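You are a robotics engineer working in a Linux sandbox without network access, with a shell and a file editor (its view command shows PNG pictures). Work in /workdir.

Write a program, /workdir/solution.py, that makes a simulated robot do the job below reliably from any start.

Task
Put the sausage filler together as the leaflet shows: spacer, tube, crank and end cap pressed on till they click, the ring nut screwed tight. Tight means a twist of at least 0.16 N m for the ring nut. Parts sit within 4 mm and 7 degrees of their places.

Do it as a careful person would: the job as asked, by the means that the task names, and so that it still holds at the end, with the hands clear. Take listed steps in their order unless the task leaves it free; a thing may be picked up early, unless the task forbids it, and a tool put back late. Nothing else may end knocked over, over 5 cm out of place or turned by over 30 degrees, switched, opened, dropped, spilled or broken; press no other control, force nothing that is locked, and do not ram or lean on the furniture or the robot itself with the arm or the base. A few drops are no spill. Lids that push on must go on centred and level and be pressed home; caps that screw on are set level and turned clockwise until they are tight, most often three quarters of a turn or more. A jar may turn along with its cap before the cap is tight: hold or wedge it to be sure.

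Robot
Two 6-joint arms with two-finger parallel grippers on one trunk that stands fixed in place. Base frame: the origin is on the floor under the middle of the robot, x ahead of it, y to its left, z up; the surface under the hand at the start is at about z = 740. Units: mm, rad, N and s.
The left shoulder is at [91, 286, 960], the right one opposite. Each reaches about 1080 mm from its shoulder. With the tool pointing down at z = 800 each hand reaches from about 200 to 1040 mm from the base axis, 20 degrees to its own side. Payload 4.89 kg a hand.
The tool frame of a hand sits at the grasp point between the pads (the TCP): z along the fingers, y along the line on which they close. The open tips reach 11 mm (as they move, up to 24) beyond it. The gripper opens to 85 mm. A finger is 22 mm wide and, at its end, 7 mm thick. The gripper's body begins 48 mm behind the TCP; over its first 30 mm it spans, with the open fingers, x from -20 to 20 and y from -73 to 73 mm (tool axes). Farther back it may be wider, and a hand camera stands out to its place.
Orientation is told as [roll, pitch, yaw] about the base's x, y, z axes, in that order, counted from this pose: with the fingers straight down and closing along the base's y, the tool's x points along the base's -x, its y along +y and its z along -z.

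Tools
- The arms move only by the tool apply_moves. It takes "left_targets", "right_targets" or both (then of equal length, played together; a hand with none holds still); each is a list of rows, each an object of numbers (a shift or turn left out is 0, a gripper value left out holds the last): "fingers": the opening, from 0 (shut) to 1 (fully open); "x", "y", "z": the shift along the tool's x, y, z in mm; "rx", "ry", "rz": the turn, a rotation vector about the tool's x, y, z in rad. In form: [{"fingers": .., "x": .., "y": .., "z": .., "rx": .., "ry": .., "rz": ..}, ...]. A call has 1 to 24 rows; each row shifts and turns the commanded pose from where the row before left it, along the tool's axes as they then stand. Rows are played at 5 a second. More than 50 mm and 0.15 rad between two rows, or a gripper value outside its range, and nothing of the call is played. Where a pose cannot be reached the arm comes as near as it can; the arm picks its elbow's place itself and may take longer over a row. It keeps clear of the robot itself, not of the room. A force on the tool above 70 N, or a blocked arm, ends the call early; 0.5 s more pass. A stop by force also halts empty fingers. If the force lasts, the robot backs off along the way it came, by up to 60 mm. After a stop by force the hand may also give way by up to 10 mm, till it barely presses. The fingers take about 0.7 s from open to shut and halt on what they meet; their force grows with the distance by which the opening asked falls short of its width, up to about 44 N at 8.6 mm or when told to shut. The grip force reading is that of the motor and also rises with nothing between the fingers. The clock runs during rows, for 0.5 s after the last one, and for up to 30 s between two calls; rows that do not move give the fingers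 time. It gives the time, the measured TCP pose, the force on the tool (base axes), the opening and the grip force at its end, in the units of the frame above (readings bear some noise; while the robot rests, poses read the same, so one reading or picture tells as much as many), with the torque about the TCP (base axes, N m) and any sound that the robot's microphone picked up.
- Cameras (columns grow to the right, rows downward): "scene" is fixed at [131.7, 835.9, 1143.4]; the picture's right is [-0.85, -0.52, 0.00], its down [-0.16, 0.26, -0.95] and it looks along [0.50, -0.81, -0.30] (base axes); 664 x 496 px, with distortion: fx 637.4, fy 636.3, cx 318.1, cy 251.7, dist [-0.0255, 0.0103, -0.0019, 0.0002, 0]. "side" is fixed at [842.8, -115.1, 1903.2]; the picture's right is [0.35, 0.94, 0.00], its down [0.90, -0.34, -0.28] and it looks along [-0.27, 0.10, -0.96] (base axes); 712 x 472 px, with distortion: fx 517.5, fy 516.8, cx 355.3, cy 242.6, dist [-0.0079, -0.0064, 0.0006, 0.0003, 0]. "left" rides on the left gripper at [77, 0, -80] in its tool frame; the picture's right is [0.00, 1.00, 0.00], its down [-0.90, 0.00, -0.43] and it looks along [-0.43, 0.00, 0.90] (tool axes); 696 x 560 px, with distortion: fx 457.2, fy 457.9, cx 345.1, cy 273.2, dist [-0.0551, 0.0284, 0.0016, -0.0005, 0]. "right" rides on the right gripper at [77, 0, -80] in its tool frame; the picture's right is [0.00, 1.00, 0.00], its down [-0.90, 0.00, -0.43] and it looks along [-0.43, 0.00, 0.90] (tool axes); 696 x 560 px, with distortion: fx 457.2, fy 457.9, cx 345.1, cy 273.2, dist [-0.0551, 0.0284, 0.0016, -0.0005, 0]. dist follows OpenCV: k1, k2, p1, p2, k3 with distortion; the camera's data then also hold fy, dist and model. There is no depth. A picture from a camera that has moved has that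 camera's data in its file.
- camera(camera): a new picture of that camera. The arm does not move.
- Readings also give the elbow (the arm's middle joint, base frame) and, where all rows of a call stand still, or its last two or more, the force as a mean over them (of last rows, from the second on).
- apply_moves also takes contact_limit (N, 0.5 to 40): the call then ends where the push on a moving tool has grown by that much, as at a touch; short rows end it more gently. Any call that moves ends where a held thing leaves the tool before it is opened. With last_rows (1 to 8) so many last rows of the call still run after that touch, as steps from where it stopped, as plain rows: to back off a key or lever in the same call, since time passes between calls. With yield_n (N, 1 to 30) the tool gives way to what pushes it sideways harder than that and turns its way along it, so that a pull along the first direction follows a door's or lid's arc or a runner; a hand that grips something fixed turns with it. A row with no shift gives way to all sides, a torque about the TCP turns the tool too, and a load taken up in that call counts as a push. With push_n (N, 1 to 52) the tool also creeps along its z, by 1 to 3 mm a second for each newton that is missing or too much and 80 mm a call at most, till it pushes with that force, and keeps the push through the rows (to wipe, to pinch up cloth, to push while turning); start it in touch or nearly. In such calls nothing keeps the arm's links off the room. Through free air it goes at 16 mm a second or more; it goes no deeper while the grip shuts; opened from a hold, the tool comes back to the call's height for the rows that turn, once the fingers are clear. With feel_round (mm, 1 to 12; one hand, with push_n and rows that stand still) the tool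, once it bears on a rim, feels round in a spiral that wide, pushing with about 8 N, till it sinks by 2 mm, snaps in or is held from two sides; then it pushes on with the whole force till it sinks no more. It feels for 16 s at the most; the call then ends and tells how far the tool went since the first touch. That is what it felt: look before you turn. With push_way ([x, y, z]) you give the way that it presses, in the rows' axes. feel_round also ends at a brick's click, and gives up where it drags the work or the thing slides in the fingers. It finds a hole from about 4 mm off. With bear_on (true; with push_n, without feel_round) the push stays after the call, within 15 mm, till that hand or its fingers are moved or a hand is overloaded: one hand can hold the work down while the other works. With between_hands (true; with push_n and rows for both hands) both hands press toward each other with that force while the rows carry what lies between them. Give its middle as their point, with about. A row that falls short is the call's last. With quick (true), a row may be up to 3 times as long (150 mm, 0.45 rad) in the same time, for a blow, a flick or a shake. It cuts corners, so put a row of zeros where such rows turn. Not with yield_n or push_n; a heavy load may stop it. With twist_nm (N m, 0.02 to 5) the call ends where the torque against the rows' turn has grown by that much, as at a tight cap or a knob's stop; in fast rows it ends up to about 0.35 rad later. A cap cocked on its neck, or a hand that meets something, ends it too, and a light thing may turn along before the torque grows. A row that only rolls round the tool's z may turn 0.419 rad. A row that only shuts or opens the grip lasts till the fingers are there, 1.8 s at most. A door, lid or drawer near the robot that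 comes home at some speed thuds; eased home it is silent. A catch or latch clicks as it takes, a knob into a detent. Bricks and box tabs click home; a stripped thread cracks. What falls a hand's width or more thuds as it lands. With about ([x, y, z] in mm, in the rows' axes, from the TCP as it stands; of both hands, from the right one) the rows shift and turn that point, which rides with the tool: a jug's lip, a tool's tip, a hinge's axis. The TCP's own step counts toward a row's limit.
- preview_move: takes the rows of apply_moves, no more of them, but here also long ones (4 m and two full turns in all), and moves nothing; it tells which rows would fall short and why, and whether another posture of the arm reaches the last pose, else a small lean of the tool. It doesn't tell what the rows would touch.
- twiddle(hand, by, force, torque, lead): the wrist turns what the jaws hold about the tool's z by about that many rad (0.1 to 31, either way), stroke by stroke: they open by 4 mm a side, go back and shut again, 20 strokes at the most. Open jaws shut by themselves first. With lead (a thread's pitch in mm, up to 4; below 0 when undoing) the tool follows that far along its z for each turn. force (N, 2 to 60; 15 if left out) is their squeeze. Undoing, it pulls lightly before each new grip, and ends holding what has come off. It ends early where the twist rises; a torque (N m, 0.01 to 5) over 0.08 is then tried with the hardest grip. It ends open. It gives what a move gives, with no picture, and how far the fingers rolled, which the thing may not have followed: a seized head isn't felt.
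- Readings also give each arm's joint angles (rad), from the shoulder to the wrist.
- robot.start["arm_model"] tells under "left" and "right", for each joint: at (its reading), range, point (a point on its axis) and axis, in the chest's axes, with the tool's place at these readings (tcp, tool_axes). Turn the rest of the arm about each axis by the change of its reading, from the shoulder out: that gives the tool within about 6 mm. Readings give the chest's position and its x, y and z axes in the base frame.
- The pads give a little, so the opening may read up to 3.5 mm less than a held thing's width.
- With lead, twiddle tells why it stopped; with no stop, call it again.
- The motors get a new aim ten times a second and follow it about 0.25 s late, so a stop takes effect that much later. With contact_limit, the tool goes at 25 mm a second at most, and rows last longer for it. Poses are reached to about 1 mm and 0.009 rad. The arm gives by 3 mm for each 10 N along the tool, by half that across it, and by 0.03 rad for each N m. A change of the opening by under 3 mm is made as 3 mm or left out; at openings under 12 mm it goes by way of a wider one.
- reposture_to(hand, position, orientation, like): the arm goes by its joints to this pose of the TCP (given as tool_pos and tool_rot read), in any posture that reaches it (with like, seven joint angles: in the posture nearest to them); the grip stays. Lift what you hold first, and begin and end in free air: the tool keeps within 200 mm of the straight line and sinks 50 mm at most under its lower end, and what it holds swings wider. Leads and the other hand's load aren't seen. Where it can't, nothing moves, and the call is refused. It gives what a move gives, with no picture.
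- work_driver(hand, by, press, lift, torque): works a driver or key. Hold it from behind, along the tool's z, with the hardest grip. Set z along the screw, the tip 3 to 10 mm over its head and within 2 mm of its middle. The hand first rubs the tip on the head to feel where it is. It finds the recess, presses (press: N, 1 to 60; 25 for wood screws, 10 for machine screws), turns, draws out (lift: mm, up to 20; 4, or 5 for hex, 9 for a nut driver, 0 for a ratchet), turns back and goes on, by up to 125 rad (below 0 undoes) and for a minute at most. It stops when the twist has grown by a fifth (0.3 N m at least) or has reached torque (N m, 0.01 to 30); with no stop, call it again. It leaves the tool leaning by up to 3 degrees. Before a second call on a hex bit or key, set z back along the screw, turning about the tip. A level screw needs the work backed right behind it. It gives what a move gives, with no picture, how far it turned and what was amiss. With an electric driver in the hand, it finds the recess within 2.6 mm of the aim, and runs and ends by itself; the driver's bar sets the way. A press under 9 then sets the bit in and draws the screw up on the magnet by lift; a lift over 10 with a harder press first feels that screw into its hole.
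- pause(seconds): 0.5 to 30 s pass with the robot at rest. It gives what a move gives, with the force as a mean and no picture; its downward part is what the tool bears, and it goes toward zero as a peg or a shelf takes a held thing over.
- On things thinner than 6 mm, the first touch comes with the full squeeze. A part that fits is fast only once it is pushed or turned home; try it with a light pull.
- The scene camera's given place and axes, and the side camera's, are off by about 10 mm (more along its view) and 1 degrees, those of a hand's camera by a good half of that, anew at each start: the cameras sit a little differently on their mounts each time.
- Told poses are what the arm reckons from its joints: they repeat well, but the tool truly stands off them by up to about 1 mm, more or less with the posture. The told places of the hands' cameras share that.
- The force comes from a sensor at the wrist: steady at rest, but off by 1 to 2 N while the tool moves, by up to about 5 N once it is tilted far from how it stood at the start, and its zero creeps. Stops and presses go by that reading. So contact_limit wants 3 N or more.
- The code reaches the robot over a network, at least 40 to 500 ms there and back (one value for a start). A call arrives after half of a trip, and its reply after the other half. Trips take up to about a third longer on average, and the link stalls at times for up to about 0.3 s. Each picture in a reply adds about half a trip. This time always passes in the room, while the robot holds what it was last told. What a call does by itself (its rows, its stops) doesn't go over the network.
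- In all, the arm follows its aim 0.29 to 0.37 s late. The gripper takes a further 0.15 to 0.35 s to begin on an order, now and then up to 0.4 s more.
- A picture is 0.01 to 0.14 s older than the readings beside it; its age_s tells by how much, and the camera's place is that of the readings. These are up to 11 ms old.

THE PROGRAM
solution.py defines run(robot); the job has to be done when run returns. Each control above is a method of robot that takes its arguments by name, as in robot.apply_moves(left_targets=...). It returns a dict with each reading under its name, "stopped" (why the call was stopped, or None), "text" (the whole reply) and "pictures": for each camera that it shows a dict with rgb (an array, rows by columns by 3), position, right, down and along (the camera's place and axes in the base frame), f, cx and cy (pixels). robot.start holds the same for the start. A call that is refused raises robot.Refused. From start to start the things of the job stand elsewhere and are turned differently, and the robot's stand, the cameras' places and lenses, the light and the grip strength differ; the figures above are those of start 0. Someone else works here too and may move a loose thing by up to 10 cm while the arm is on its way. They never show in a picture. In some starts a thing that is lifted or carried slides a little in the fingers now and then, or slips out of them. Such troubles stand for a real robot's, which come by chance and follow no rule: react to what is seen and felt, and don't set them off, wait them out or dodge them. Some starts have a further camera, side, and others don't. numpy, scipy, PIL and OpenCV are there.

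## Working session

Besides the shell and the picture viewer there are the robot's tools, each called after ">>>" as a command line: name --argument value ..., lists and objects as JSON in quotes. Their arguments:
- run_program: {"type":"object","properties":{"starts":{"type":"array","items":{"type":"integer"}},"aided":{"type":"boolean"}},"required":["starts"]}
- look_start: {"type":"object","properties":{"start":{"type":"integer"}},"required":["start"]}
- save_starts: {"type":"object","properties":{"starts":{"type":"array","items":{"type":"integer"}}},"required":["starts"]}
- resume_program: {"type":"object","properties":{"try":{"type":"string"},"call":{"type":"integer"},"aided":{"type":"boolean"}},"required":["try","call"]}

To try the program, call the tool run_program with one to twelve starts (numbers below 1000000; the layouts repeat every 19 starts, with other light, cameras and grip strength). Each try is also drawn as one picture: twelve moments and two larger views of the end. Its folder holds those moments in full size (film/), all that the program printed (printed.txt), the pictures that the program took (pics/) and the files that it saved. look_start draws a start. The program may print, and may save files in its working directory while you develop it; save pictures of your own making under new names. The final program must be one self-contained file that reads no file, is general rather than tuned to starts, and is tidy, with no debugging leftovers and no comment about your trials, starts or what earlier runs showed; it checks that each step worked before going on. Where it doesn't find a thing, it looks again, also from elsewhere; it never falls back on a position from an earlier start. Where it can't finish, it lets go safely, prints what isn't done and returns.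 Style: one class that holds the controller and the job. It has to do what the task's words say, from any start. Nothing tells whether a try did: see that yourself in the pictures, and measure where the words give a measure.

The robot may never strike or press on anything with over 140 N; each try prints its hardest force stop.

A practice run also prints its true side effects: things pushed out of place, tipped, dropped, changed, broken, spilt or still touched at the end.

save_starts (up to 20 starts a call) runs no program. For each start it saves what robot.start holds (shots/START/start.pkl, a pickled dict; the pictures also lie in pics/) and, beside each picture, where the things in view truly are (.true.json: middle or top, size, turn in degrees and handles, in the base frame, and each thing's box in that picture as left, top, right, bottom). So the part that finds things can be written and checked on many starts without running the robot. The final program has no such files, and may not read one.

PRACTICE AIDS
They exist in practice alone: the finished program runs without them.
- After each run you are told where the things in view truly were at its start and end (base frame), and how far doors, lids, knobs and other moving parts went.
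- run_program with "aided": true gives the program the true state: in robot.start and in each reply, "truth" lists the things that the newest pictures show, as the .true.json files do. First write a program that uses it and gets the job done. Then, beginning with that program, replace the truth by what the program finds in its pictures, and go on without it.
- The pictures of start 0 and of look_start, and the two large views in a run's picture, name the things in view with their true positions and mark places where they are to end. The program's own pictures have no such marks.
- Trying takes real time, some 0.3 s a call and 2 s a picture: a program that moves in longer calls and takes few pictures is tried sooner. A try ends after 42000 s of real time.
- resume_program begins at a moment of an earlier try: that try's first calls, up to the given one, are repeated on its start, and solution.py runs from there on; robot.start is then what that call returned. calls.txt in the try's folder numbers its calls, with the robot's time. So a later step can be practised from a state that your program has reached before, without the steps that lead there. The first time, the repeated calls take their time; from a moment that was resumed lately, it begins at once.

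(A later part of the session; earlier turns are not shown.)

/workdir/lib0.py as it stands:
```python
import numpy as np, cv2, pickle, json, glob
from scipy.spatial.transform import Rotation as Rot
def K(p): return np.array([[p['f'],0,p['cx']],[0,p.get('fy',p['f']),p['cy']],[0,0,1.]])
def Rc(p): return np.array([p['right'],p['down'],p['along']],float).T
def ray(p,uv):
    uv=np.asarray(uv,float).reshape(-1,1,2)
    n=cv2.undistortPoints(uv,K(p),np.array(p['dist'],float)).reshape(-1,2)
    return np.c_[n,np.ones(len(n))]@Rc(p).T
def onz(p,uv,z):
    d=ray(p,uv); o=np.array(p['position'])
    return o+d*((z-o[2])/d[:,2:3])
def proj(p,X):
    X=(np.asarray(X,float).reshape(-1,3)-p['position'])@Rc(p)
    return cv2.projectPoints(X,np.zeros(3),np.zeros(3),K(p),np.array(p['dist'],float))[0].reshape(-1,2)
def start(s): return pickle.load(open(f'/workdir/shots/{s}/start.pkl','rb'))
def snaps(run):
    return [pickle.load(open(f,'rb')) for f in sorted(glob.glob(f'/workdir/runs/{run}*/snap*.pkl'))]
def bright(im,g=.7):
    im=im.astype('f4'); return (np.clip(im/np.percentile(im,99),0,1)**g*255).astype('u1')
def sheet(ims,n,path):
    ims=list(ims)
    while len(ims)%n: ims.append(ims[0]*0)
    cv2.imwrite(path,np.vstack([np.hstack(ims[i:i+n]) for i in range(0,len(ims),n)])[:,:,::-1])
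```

View /workdir/tmp/a.png

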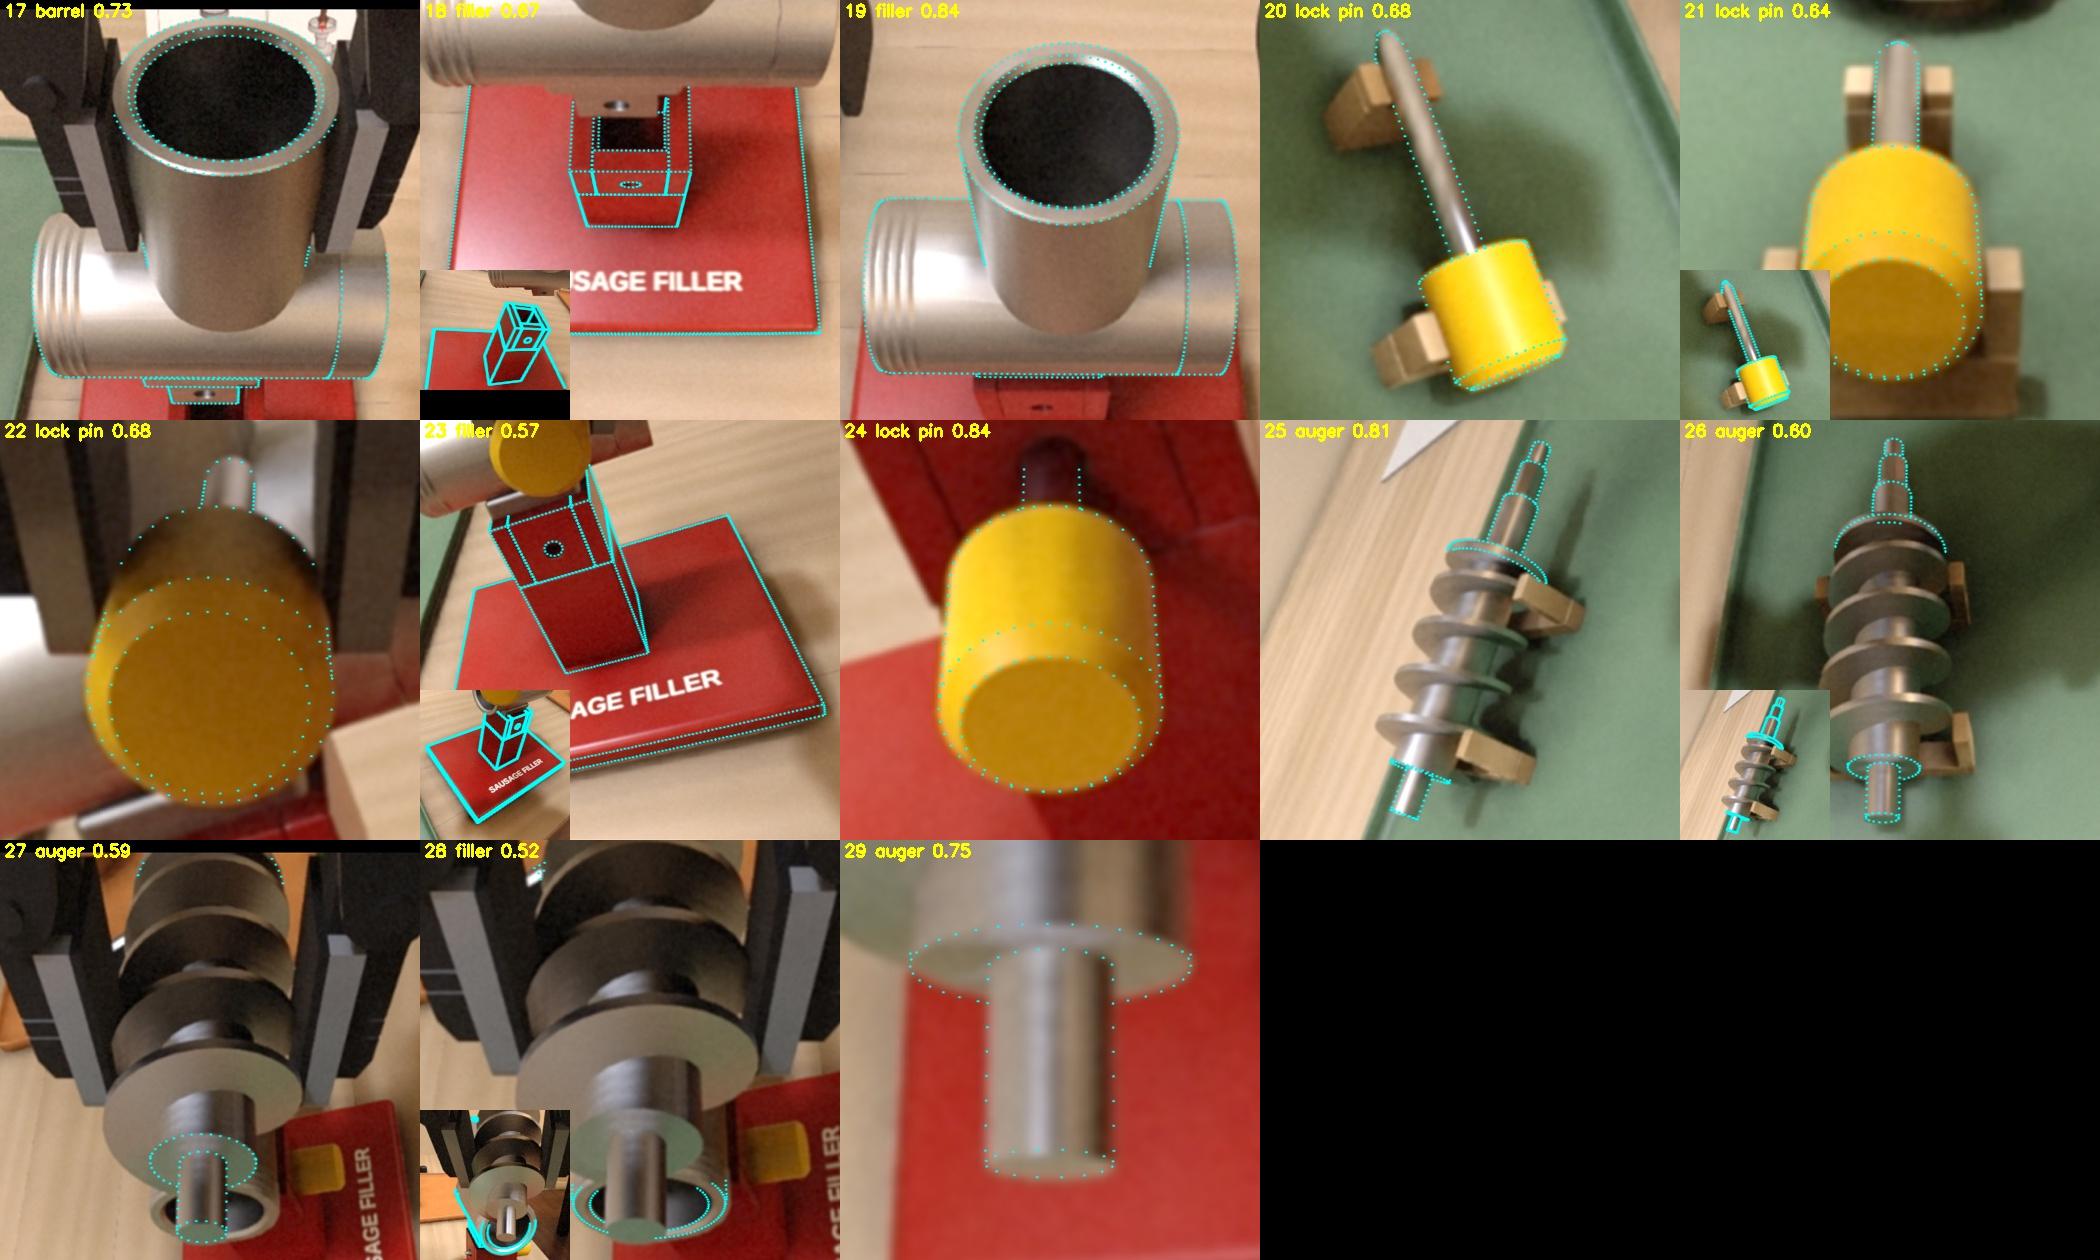

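```bash
cd /workdir && ls && cat build.sh && wc -l src/*.py devjob.py && cat src/a_geometry.py
```

```text
__pycache__
build.sh
dev.py
devjob.py
devtools.py
dims.py
fits.py
job.py
kin.py
lib0.py
meas.py
pics
runs
shapes0.py
shots
solution.py
src
start0
tmp
vis.py
#!/bin/sh
cd /workdir && cat src/a_geometry.py src/b_pictures.py src/c_models.py src/d_job.py > job.py
  212 src/a_geometry.py
  157 src/b_pictures.py
  170 src/c_models.py
  391 src/d_job.py
   87 devjob.py
 1017 total
"""Puts the sausage filler together, step by step as its leaflet shows.

Every part has a small solid model. The hand cameras find the parts by matching the models' edges, and the same
models keep the hands clear of what lies about. Lengths are in mm, and angles in degrees unless they are the robot's.
"""
import itertools
from types import SimpleNamespace as Data

import cv2
import numpy as np
from scipy.optimize import least_squares
from scipy.spatial.transform import Rotation

EX, EY, EZ = np.eye(3)
SAME = np.eye(4)


# ---------------------------------------------------------------- poses (4 x 4)

def length(v):
    return np.linalg.norm(v, axis=-1)


def unit(v):
    return np.asarray(v, float) / (length(v)[..., None] + 1e-12)


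def pose(place=(0, 0, 0), axes=np.eye(3)):
    T = np.eye(4)
    T[:3, :3], T[:3, 3] = axes, place
    return T


def shift(x=0, y=0, z=0):
    return pose((x, y, z))


def turn(axis, degrees):
    return pose(axes=cv2.Rodrigues(np.radians(degrees) * unit(axis))[0])


def twist(v):
    """The pose for a shift and a rotation vector."""
    return pose(v[:3], cv2.Rodrigues(np.array(v[3:], float))[0])


def untwist(T):
    return np.r_[T[:3, 3], Rotation.from_matrix(T[:3, :3]).as_rotvec()]


def inv(T):
    return pose(-T[:3, :3].T @ T[:3, 3], T[:3, :3].T)


def moved(T, points):
    return np.asarray(points, float) @ T[:3, :3].T + T[:3, 3]


def frame(z, y, place=(0, 0, 0)):
    """The pose with this z axis and with its y axis as near as can be to y."""
    z = unit(z)
    x = unit(np.cross(y, z))
    return pose(place, np.c_[x, np.cross(z, x), z])


def angle(a, b):
    return np.degrees(np.arccos(np.clip(unit(a) @ unit(b), -1, 1)))


def heading(v):
    return np.degrees(np.arctan2(v[1], v[0]))


def along_path(start, waypoints, stride=45.0, swing=0.14):
    """The poses on straight lines from start through the waypoints, at most a stride and a swing (rad) apart."""
    poses = []
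    for end in waypoints:
        step = untwist(inv(start) @ end)
        count = int(max(length(step[:3]) / stride, length(step[3:]) / swing)) + 1
        poses += [start @ twist(step * (i + 1) / count) for i in range(count)]
        start = end
    return poses


# ---------------------------------------------------------------- solids

def changed(data, **news):
    return Data(**{**vars(data), **news})


def lathe(outline, at=SAME, soft=()):
    """A turned solid round the z of `at`; the soft corners of its (r, z) outline show no edge."""
    a = np.array(outline, float)
    b = np.roll(a, -1, 0)
    normals = unit((b - a)[:, ::-1] * (1, -1))
    normals *= np.sign(np.sum(a[:, 0] * b[:, 1] - a[:, 1] * b[:, 0]))
    return Data(kind="lathe", a=a, b=b, normals=normals, at=at, back=inv(at), soft=soft)


def block(x, y, z, at=SAME):
    lo, hi = np.sort(np.array([x, y, z], float)).T
    return Data(kind="block", lo=lo, hi=hi, at=at, back=inv(at))


def ring(radius, at):
    """A circle that shows as an edge and fills no room."""
    return Data(kind="ring", radius=radius, at=at, back=inv(at))


def circle_samples(r, z, step):
    count = max(12, int(2 * np.pi * r / step))
    t = np.arange(count) * 2 * np.pi / count
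    return np.c_[r * np.cos(t), r * np.sin(t), z + 0 * t], np.c_[-np.sin(t), np.cos(t), 0 * t]


def line_samples(p, q, step):
    count = int(length(q - p) / step + 0.5)
    return p + (np.arange(count)[:, None] + 0.5) / max(count, 1) * (q - p), np.tile(unit(q - p), (count, 1))


def solid_edges(solid, eye, step):
    """Points and tangents on the edges and outlines of a solid, for an eye at this place."""
    eye = moved(solid.back, eye)
    runs = []
    if solid.kind == "ring":
        runs.append(circle_samples(solid.radius, 0, step))
    elif solid.kind == "lathe":
        far, bearing = np.hypot(*eye[:2]), np.arctan2(eye[1], eye[0])
        for i, ((r, z), (r2, z2), (nr, nz)) in enumerate(zip(solid.a, solid.b, solid.normals)):
            if r > 0:
                points, tangents = circle_samples(r, z, step)
                if i in solid.soft:
                    facing = solid.normals[[i - 1, i]] @ [points[:, :2] @ eye[:2] / r - r, eye[2] - points[:, 2]]
                    outline = facing[0] * facing[1] < 0
                    points, tangents = points[outline], tangents[outline]
                runs.append((points, tangents))
            if nr > 0.05:
                cosine = (r * nr - nz * (eye[2] - z)) / (nr * max(far, 1e-6))
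                for side in (-1, 1) if abs(cosine) < 1 else ():
                    t = bearing + side * np.arccos(cosine)
                    out = np.array([np.cos(t), np.sin(t), 0])
                    runs.append(line_samples(r * out + z * EZ, r2 * out + z2 * EZ, step))
    else:
        for axis, high in itertools.product(range(3), ((0, 0), (0, 1), (1, 0), (1, 1))):
            p, q = (np.where(np.insert(high, axis, end), solid.hi, solid.lo) for end in (0, 1))
            runs.append(line_samples(p, q, step))
    points, tangents = (np.vstack(run) for run in zip(*runs))
    return moved(solid.at, points), tangents @ solid.at[:3, :3].T


def hidden_by(solid, points, eye):
    """Which of the points the solid hides from the eye."""
    if solid.kind == "ring":
        return np.zeros(len(points), bool)
    p = moved(solid.back, points)
    d = moved(solid.back, eye) - p
    far, d = length(d), unit(d) + 1e-12
    if solid.kind == "block":
        t = np.sort([(solid.lo + 0.02 - p) / d, (solid.hi - 0.02 - p) / d], 0)
        return np.minimum(t[1].min(1), far) > np.maximum(t[0].max(1), 0.3)
    nr, nz = solid.normals.T
    offset = np.sum(solid.normals * solid.a, 1) - nz * p[:, 2:]
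    slope = -nz * d[:, 2:]
    a = nr ** 2 * np.sum(d[:, :2] ** 2, 1)[:, None] - slope ** 2 + 1e-14
    b = nr ** 2 * np.sum(d[:, :2] * p[:, :2], 1)[:, None] - slope * offset
    c = nr ** 2 * np.sum(p[:, :2] ** 2, 1)[:, None] - offset ** 2
    square = np.where(nr == 0, 0, b * b - a * c)
    lo, hi = np.minimum(solid.a, solid.b) - 1e-3, np.maximum(solid.a, solid.b) + 1e-3
    hidden = np.zeros(len(p), bool)
    for sign in (-1, 1):
        t = (-b + sign * np.sqrt(np.abs(square))) / a
        r = np.hypot(p[:, :1] + t * d[:, :1], p[:, 1:2] + t * d[:, 1:2])
        z = p[:, 2:] + t * d[:, 2:]
        hidden |= np.any((square >= 0) & (t > 0.3) & (t < far[:, None]) & (r >= lo[:, 0]) & (r <= hi[:, 0])
                         & (z >= lo[:, 1]) & (z <= hi[:, 1]), 1)
    return hidden


def distance_to(solid, points):
    """How far the points are from a solid; below zero inside it."""
    if solid.kind == "ring":
        return np.full(len(points), np.inf)
    p = moved(solid.back, points)
    if solid.kind == "block":
        out = np.maximum(solid.lo - p, p - solid.hi)
        return length(np.maximum(out, 0)) + np.minimum(out.max(1), 0)
    p = np.c_[length(p[:, :2]), p[:, 2]][:, None]
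    run = solid.b - solid.a
    t = np.clip(np.sum((p - solid.a) * run, 2) / np.sum(run * run, 1), 0, 1)
    crossed = (((solid.a[:, 1] > p[..., 1]) != (solid.b[:, 1] > p[..., 1]))
               & (solid.a[:, 0] + (p[..., 1] - solid.a[:, 1]) * run[:, 0] / (run[:, 1] + 1e-12) > p[..., 0]))
    return length(p - solid.a - t[..., None] * run).min(1) * np.where(crossed.sum(1) % 2, -1, 1)


def shape(solids, hull=()):
    """A thing made of solids. Those of its hull fill room and hide what is behind them, but show no edges."""
    bulk = [*solids, *hull]
    cloud = np.vstack([solid_edges(changed(solid, soft=()), eye, 7.0)[0] for solid in bulk for eye in 1e4 * np.eye(3)])
    cloud = cloud[np.unique(np.round(cloud / 3), axis=0, return_index=True)[1]]
    middle = (cloud.min(0) + cloud.max(0)) / 2
    return Data(solids=solids, bulk=bulk, cloud=cloud, middle=middle, radius=length(cloud - middle).max() + 5)


def joined(items):
    """One shape from several, each at its pose."""
    def placed(solid, T):
        return changed(solid, at=T @ solid.at, back=inv(T @ solid.at))

    return shape([placed(solid, T) for thing, T in items for solid in thing.solids],
                 [placed(solid, T) for thing, T in items for solid in thing.bulk[len(thing.solids):]])
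```

```bash
cd /workdir && cat src/b_pictures.py
```

```text
# ---------------------------------------------------------------- pictures

def make_view(picture, mount, screens):
    """A picture with its camera's pose; screens are the (shape, pose) pairs that stood in its way."""
    axes = np.array([picture[key] for key in ("right", "down", "along")]).T
    told = pose(picture["position"], Rotation.from_matrix(axes).as_matrix())
    rgb = np.asarray(picture["rgb"], np.float32)
    image = cv2.GaussianBlur(rgb * float(150 / max(np.percentile(rgb, 90), 1)), (0, 0), 0.7)
    return Data(told=told, eye=told @ mount, image=image, screens=screens, maps=None,
                f=np.array([picture["f"], picture["fy"]]), dist=np.array(picture["dist"], float),
                centre=np.array([picture["cx"], picture["cy"]]), size=np.array(rgb.shape[1::-1]))


def to_pixels(view, points):
    """Pixels of points that are given in the camera's frame."""
    z = np.maximum(points[..., 2], 1.0)
    x, y = np.clip(points[..., 0] / z, -1.5, 1.5), np.clip(points[..., 1] / z, -1.5, 1.5)
    k1, k2, p1, p2, _ = view.dist
    r2 = x * x + y * y
    gain = 1 + r2 * (k1 + k2 * r2)
    return np.stack([x * gain + 2 * p1 * x * y + p2 * (r2 + 2 * x * x),
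                     y * gain + 2 * p2 * x * y + p1 * (r2 + 2 * y * y)], -1) * view.f + view.centre


def project(view, points):
    return to_pixels(view, moved(inv(view.eye), points))


def sample(image, pixels):
    pixels = pixels.astype(np.float32)
    return cv2.remap(image, pixels[..., 0], pixels[..., 1], cv2.INTER_LINEAR, borderMode=cv2.BORDER_REPLICATE)


def in_sight(view, points, screens):
    """Which of the points (base frame) lie in the picture and behind no screen."""
    pixels, eye = project(view, points), view.eye[:3, 3]
    seen = np.all((pixels > 4) & (pixels < view.size - 5), 1)
    rays = unit(points - eye)
    for thing, T in [*view.screens, *screens]:
        near = seen & (length(np.cross(rays, moved(T, thing.middle) - eye)) < thing.radius)
        for solid in thing.bulk if near.any() else ():
            seen[near] &= ~hidden_by(solid, moved(inv(T), points[near]), moved(inv(T), eye))
    return seen


def edges(thing, T, view, screens=(), step=2.0):
    """Edge points and tangents (in the thing's frame) that the view shows of a thing at pose T."""
    eye = moved(inv(T), view.eye[:3, 3])
    points, tangents = (np.vstack(run) for run in zip(*(solid_edges(solid, eye, step) for solid in thing.solids)))
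    seen = in_sight(view, moved(T, points), [(thing, T), *screens])
    return points[seen], tangents[seen]


def pixel_normals(view, T, points, tangents):
    """Pixels of a thing's edge points, the edges' normals there, and how little each is foreshortened."""
    pixels = project(view, moved(T, points))
    along = project(view, moved(T, points + 0.1 * tangents)) - pixels
    full = 0.1 * view.f[0] / length(moved(T, points) - view.eye[:3, 3])
    return pixels, unit(along)[:, ::-1] * (1, -1), np.minimum(length(along) / full, 1)


def clearness(slope, brightness):
    """From 0 for grain or shading to 1 for a plain edge."""
    level = (slope / (2.5 + 0.025 * brightness)) ** 3
    return level / (1 + level)


def find_edges(view, pixels, normals, reach):
    """For each point the offset (px) along its normal to the likeliest edge, and that edge's clearness."""
    offsets = np.arange(-np.ceil(reach) - 1, np.ceil(reach) + 1.1, 0.5)
    line = pixels[:, None] + offsets[:, None] * normals[:, None]
    side = (normals[:, ::-1] * (1, -1))[:, None]
    profile = sum(sample(view.image, line + k * side) for k in (-1.5, 0, 1.5)) / 3
    slope = length(profile[:, 2:] - profile[:, :-2])
    before, here, after = slope[:, :-2], slope[:, 1:-1], slope[:, 2:]
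    clear = clearness(here, profile[:, 2:-2].mean(2)) * ((here >= before) & (here > after))
    where = offsets[2:-2] + 0.25 * (before - after) / np.minimum(before - 2 * here + after, -1e-6)
    best = np.argmax(clear * here ** 0.3 * np.exp(-0.5 * (offsets[2:-2] / (0.7 * reach)) ** 2), 1)
    rows = np.arange(len(best))
    return np.clip(where[rows, best], -reach - 1, reach + 1), clear[rows, best]


def edge_maps(image, spread):
    """For each of eight directions of the normal: how clear an edge runs through or near each pixel."""
    gx, gy = (cv2.Sobel(image, cv2.CV_32F, *order, scale=1 / 8) for order in ((1, 0), (0, 1)))
    xx, xy, yy = (cv2.GaussianBlur(np.sum(a * b, 2), (0, 0), 0.8) for a, b in ((gx, gx), (gx, gy), (gy, gy)))
    slope = np.sqrt(np.hypot(xx - yy, 2 * xy))
    clear = clearness(slope, image.mean(2)) * np.minimum(slope / (cv2.blur(slope, (7, 7)) + 0.1), 1.5) / 1.5
    twice = np.arctan2(2 * xy, xx - yy)
    return np.array([cv2.GaussianBlur(cv2.dilate(clear * np.maximum(np.cos(twice - k * np.pi / 4), 0) ** 2,
                                                 np.ones((2 * spread + 1,) * 2)), (0, 0), spread)
                     for k in range(8)])


def direction_bins(normals):
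    return np.round(np.arctan2(normals[:, 1], normals[:, 0]) * 8 / np.pi).astype(int) % 8


def peaks(scores, count, apart):
    """The (row, column) places of the highest local maxima."""
    scores = np.asarray(scores, np.float32)
    places = np.argwhere(scores >= cv2.dilate(scores, np.ones((2 * apart + 1,) * 2)))
    return places[np.argsort(-scores[tuple(places.T)])[:count]]


def fit(thing, guess, views, pivot, spread, screens=()):
    """The pose near a guess at which a thing's edges suit the views best, and the share of them that is seen there.

    spread tells how far the guess may be off: three shifts along and three turns about the axes of the pivot. The
    thing may also look a little bigger or smaller than its model, so that its size counts for little as a distance.
    """
    sigma = np.r_[spread[:3], np.radians(spread[3:]), min(0.008, 0.25 / thing.radius)]

    def posed(x):
        return pivot @ twist(x[:6] * sigma[:6]) @ inv(pivot) @ guess

    def swollen(x):
        gain = x[6] * sigma[6]
        return posed(x) @ pose(-gain * thing.middle, (1 + gain) * np.eye(3))

    def slopes(view, x, points):
        pixels = project(view, moved(swollen(x), points))
        return np.stack([project(view, moved(swollen(x + d), points)) - pixels for d in 1e-3 * np.eye(7)], -1) * 1e3

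    def first_tries(view):
        points, tangents = edges(thing, guess, view, screens, max(2.0, thing.radius / 25))
        if len(points) < 10:
            return []
        if view.maps is None:
            view.maps = edge_maps(view.image, 1)
        pixels, normals, _ = pixel_normals(view, guess, points, tangents)
        gain = slopes(view, np.zeros(7), points).mean(0)
        du, dv = (np.linspace(-reach, reach, min(int(reach) + 1, 45) | 1) for reach in 3 * length(gain))
        u, v = (np.clip(pixels[:, i, None] + d + 0.5, 0, view.size[i] - 1).astype(int) for i, d in enumerate((du, dv)))
        scores = view.maps[direction_bins(normals)[:, None, None], v[:, :, None], u[:, None, :]].mean(0)
        return [np.linalg.pinv(gain) @ (du[j], dv[i]) for i, j in peaks(scores, 2, 2)]

    def refined(x):
        for i, reach in enumerate((8, 6, 4, 3, 2.5, 2, 1.5, 1.5)):
            if i in (0, 4):
                outlines = [(view, *edges(thing, posed(x), view, screens)) for view in views]
            normal, pull, shares = np.eye(7), -x, []
            for view, points, tangents in (outline for outline in outlines if len(outline[1]) > 10):
                pixels, normals, weights = pixel_normals(view, swollen(x), points, tangents)
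                offsets, clear = find_edges(view, pixels, normals, reach)
                J = np.einsum("nk,nkj->nj", normals, slopes(view, x, points))
                trust = weights * clear / (1 + (offsets / (0.6 * reach)) ** 2) * 25 / (100 + weights.sum())
                normal, pull = normal + J.T @ (J * trust[:, None]), pull + J.T @ (trust * offsets)
                shares.append(np.sum(weights * clear * np.exp(-0.5 * (offsets / 1.2) ** 2)) / (weights.sum() + 5))
            x = x + np.linalg.solve(normal, pull)
        return x, shares or [0.0]

    x, shares = max((refined(x) for x in [np.zeros(7), *first_tries(views[-1])]),
                    key=lambda result: np.mean(result[1]) - 0.004 * result[0] @ result[0])
    return Data(pose=posed(x), swollen=swollen(x), share=min(shares))
```

```bash
cd /workdir && cat src/c_models.py
```

```text
# ---------------------------------------------------------------- the robot's body

SIDES = {"left": 1, "right": -1}
DOWN = frame(-EZ, EY)
CAMERA = frame((-0.43, 0, 0.903), (-1, 0, 0), (77, 0, -80))
GIVE = np.array([0.15, 0.15, 0.3])    # mm per N along the tool's axes


def tip_reach(opening):
    """How far the fingertips stand out beyond the tool's origin."""
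    return np.interp(opening, (0, 25, 45, 60, 72, 85), (24.1, 23.9, 21.7, 19.1, 15.8, 10.7))


def hand_shape(opening):
    half, tip = opening / 2, tip_reach(opening)
    solids = [block((-21, 21), (-39, 39), (-85, -47)), lathe([(0, -270), (41, -270), (41, -84), (0, -84)])]
    for s in (-1, 1):
        solids += [block((-12, 12), (s * (half - 1), s * (half + 8)), (tip - 39, tip + 1)),
                   block((-15, 15), (s * (half + 2), s * (half + 18)), (tip - 50, tip - 8)),
                   block((-20, 20), (s * (0.5 * half + 7), s * (0.45 * half + 55)), (tip - 100, tip - 43))]
    return shape(solids)


def hand_balls(opening):
    """Balls (x, y, z, radius) that fill the hand, in the tool's frame."""
    half, tip = opening / 2, tip_reach(opening)
    balls = [(0, -18, -68, 22), (0, 18, -68, 22), (0, 0, -105, 45), (0, 0, -150, 44), (0, 0, -195, 44),
             (-40, 0, -103, 25), (55, 0, -105, 18), (83, 0, -92, 27)]
    for s in (-1, 1):
        balls += [(x, s * (half + 3.2), tip - z, 3.1) for x in (-8, -2.7, 2.7, 8) for z in (3, 8, 14, 21, 29)]
        balls += [(x, s * (half + 10), tip - z, 7) for x in (-6, 6) for z in (17, 30, 44)]
        balls += [(x, s * (0.47 * half + y), tip - z, 11) for x in (-9, 9) for y in (20, 43) for z in (54, 76)]
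    return np.array(balls)


def posture(hand, poses):
    """For tool poses: how far the arm is from its limits (above zero is inside), and balls that fill its wrist."""
    side = SIDES[hand]
    x, y, z, place = np.moveaxis(np.asarray(poses)[:, :3], 2, 0)
    wrist = place - 242 * z
    out = wrist - (60, 420 * side, 960)
    pan = np.arctan2(out[:, 1], out[:, 0]) + side * np.arcsin(np.minimum(134 / length(out[:, :2]), 1))
    across = np.c_[-np.sin(pan), np.cos(pan), 0 * pan]
    link = np.cross(z, across)
    bend, link = length(link), unit(link)
    stretch = length(out - 100 * link + 134 * side * across)
    roll = np.arctan2(np.sum(y * link, 1), -np.sum(x * link, 1))
    margins = np.c_[(805 - stretch) / 40, (stretch - 280) / 40, (bend - 0.3) / 0.1, (2.93 - np.abs(roll)) / 0.25]
    centres = [wrist + 15 * link, *(wrist - 100 * link + side * k * across for k in (-10, 65, 140))]
    return margins, np.stack([np.c_[centre, np.full(len(centre), 55)] for centre in centres], 1)


# ---------------------------------------------------------------- the parts

TABLE = 740
TRAY_FLOOR = 4
AXIAL = frame(EX, EY)


def grip(lean, z, width, pad, spare=14, turns=range(0, 360, 15), at=SAME):
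    """A way to take a part across the z of `at`, turned about it by any of the turns.

    The hand leans from that axis toward its x, the camera trailing. The axis' point z lies on a point of the pads:
    pad tells how far that is from their middle and from their tips.
    """
    lean = np.radians(lean)
    tool = frame((-np.sin(lean), 0, -np.cos(lean)), EY, (0, 0, z)) @ shift(-pad[0], 0, pad[1] - tip_reach(width))
    return [Data(tool=at @ turn(EZ, a) @ tool, point=moved(at, (0, 0, z)), width=width, opening=width + spare)
            for a in turns]


def part(solids, hull=(), hand=None, seat=SAME, entry=0, grips=(), handles=(), rests=((SAME, 0),), period=0,
         clicks=False, stop=0, shoves=()):
    """A part of the filler, in a frame in which it goes on along -z.

    seat is its pose in the barrel's frame, and entry how far from there it first meets the others. It is put on with
    one of its grips; its handles only serve to lay it down anew. A rest is a way to lie, with its height over the
    floor, and period the turn about its z after which it is the same again (0 for a round part).
    """
    thing = shape(solids, hull)
    rests = [shift(z=height - moved(T, thing.cloud)[:, 2].min()) @ T for T, height in rests]
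    return Data(**vars(thing), hand=hand, seat=seat, entry=entry, grips=grips, handles=handles, rests=rests,
                period=period, clicks=clicks, stop=stop, shoves=shoves)


def at_front(x):
    return frame(-EX, EY, (x, 0, 0))


def at_rear(x):
    return frame(EX, -EY, (x, 0, 0))


CORNER = (-11, 0)
ON_STAND = shift(4, 0, 128.5)    # the barrel's frame, seen from the stand
NECK = shift(x=4)
HANDLE = shift(x=73)
LYING = turn(EY, -90)
PARTS = {
    "stand": part(
        [block((-79.8, 79.8), (-64.8, 64.8), (6.9, 13.7)), block((-20, 20), (-20, 20), (13.7, 70)),
         *(block((12.7 * s, 20 * s), (-20, 20), (70, 100)) for s in (-1, 1)),
         *(block((-12.7, 12.7), (12.7 * s, 20 * s), (70, 100)) for s in (-1, 1)),
         *(ring(3.5, frame(EY, EZ, (0, 20.03 * s, 84))) for s in (-1, 1))],
        hull=[block((-76, 76), (-61, 61), (0, 7))], seat=inv(ON_STAND), period=180,
        grips=[g for lean in (0, 20) for g in grip(lean, 78, 40, (0, 18), 30, range(0, 360, 90))]),
    "barrel": part(
        [lathe([(17.6, -44), (22.5, -44), (23, -42), (23, 32.4), (23, 44), (6.5, 44), (6.5, 32.4), (17.6, 32.4)],
               AXIAL, soft=(2,)),
         lathe([(16, 10), (20, 10), (20, 69.5), (17, 69.5), (16, 68.5)], NECK),
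         block((-22, 14), (-16, 16), (-28.5, -22)), block((-16, 8), (-12, 12), (-54, -28.5))],
        hull=[block((-14, 6), (-10, 10), (-56.5, -54))], hand="right", entry=28, period=360, rests=[(SAME, 1)],
        grips=[g for lean in (0, 15, 30) for g in grip(lean, 50, 40, (0, 15), 24, range(0, 360, 30), NECK)]),
    "lock pin": part(
        [lathe([(0, 0), (1.2, 0), (3, 4), (3, 46), (10, 46), (10, 64), (8, 66), (0, 66)], soft=(2,))],
        hand="left", seat=frame(-EY, -EX, (-4, 26, -44.5)), entry=46, rests=[(LYING, 9)],
        grips=grip(60, 50.6, 20, (11, 6), 12, (0,)), stop=20, shoves=grip(60, 69, 0, (-8, 3), 0)),
    "auger": part(
        [lathe([(0, 0), (3, 0), (3, 9), (4.4, 9), (4.4, 23), (6, 23), (6, 47), (16.5, 47), (16.5, 50), (9, 50),
                (9, 115.3), (4, 115.3), (4, 128), (0, 128)])],
        hull=[lathe([(0, 50.5), (17, 50.5), (17, 114), (0, 114)])],
        hand="left", seat=at_front(79), entry=123, rests=[(LYING, 6)],
        grips=grip(90, 87, 34, (0, 8), 16, (-20, -10, 0, 10, 20)), stop=51, shoves=grip(90, 128, 0, (-11, 7), 0)),
    "spacer": part(
        [lathe([(14.5, 0), (17.2, 0), (17.2, 6), (22.5, 6), (22.5, 16), (15.3, 16), (14.5, 15.2)]),
         lathe([(5.4, 0), (7.7, 0), (7.7, 6.4), (5.4, 6.4)])],
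        hand="left", seat=at_front(-38), entry=11, clicks=True, grips=grip(44, 6.3, 45, CORNER)),
    "tube": part(
        [lathe([(11, 0), (14, 0), (14, 8.4), (22.5, 8.4), (22.5, 10.7), (13.7, 10.7), (9.5, 76), (7.3, 76)])],
        hand="left", seat=at_front(-45.6), entry=9, clicks=True, rests=[(SAME, 0), (turn(EY, -101), 0)],
        grips=[*grip(90, 27, 25.5, (0, 8), 14, range(0, 360, 10)), *grip(44, 14, 26.5, CORNER)]),
    "ring nut": part(
        [lathe([(23.5, 0), (27.5, 0), (27.5, 30), (16.5, 30), (16.5, 27), (23.5, 27)])],
        hand="left", seat=at_front(-29.5), entry=92, grips=grip(45, 4, 56, CORNER, 16)),
    "thrust collar": part(
        [lathe([(6.9, 0), (13, 0), (13, 11), (7.7, 11), (6.9, 10.2)])],
        hand="right", seat=at_rear(44), entry=35, grips=grip(44, 1.3, 26, CORNER)),
    "crank": part(
        [lathe([(5.1, 0), (12, 0), (12, 13.5), (5.1, 13.5)]), block((10, 84), (-6, 6), (1, 9)),
         lathe([(0, 9), (6.7, 9), (10.4, 41), (9.1, 57), (7, 60), (0, 60)], HANDLE, soft=(2, 3, 4))],
        hand="right", seat=at_rear(55.5) @ turn(EZ, 180), entry=24, period=360, clicks=True,
        rests=[(SAME, 0), (turn(EX, 86), 0), (turn(EX, -86), 0)],
        grips=grip(44, 1.8, 24, CORNER, 14, (150, 165, 180, 195, 210)),
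        handles=[g for lean in (40, 50) for g in grip(lean, 40, 21, (5, 5), 14, (75, 90, 105, 255, 270, 285), HANDLE)]),
    "end cap": part(
        [lathe([(0, 0), (11, 0), (11, 16), (9, 18), (0, 18)])],
        hand="right", seat=at_rear(70), entry=9, clicks=True, grips=grip(44, 3, 22, CORNER)),
    "hopper": part(
        [lathe([(20.5, 0), (23.5, 0), (23.5, 18), (52.2, 30), (52.2, 48), (49.6, 48), (49.6, 32), (25.6, 21),
                (17, 21), (16, 20), (16, 18), (20.5, 18)])],
        hand="right", seat=NECK @ shift(z=51.5), entry=18,
        grips=[g for a in range(0, 360, 15) for flip in (0, 180) for lean in (0, 20)
               for g in grip(lean, 41, 3.5, (0, 6), 20, (flip,), turn(EZ, a) @ shift(y=50.5))]),
    "pusher": part(
        [lathe([(0, 0), (14, 0), (15, 2), (15, 44), (21, 44), (21, 49), (11, 49), (11, 77), (14, 82), (14, 89),
                (11, 91), (0, 91)], soft=(1, 2, 7, 8, 9, 10))],
        hand="right", seat=NECK @ shift(z=28.5), entry=44,
        grips=[g for lean in (0, 20) for g in grip(lean, 85, 28, (0, 12), 20, range(0, 360, 30))]),
}
TRAY = part([*(block((132.3 * s, 134.6 * s), (-145, 145), (4, 12)) for s in (-1, 1)),
             *(block((-115, 115), (162.5 * s, 164.6 * s), (4, 12)) for s in (-1, 1))],
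            hull=[block((-133, 133), (-163, 163), (0, TRAY_FLOOR))], period=180)
RESTS_ON = {
    "lock pin": shape([block((-30, 0), (-14.4, 14.4), (52.4, 60.4)), block((-30, 0), (-7.4, 7.4), (6.3, 14.3))]),
    "auger": shape([block((-30, 0), (-21.7, 21.7), (z - 4, z + 4)) for z in (56.8, 104.7)]),
    "barrel": shape([block((-29, 21), (-25, 25), (-60, -31))]),
}
NECK_HOLDS = grip(45, 52, 40, (0, 11), 24, range(0, 360, 15), NECK)
```

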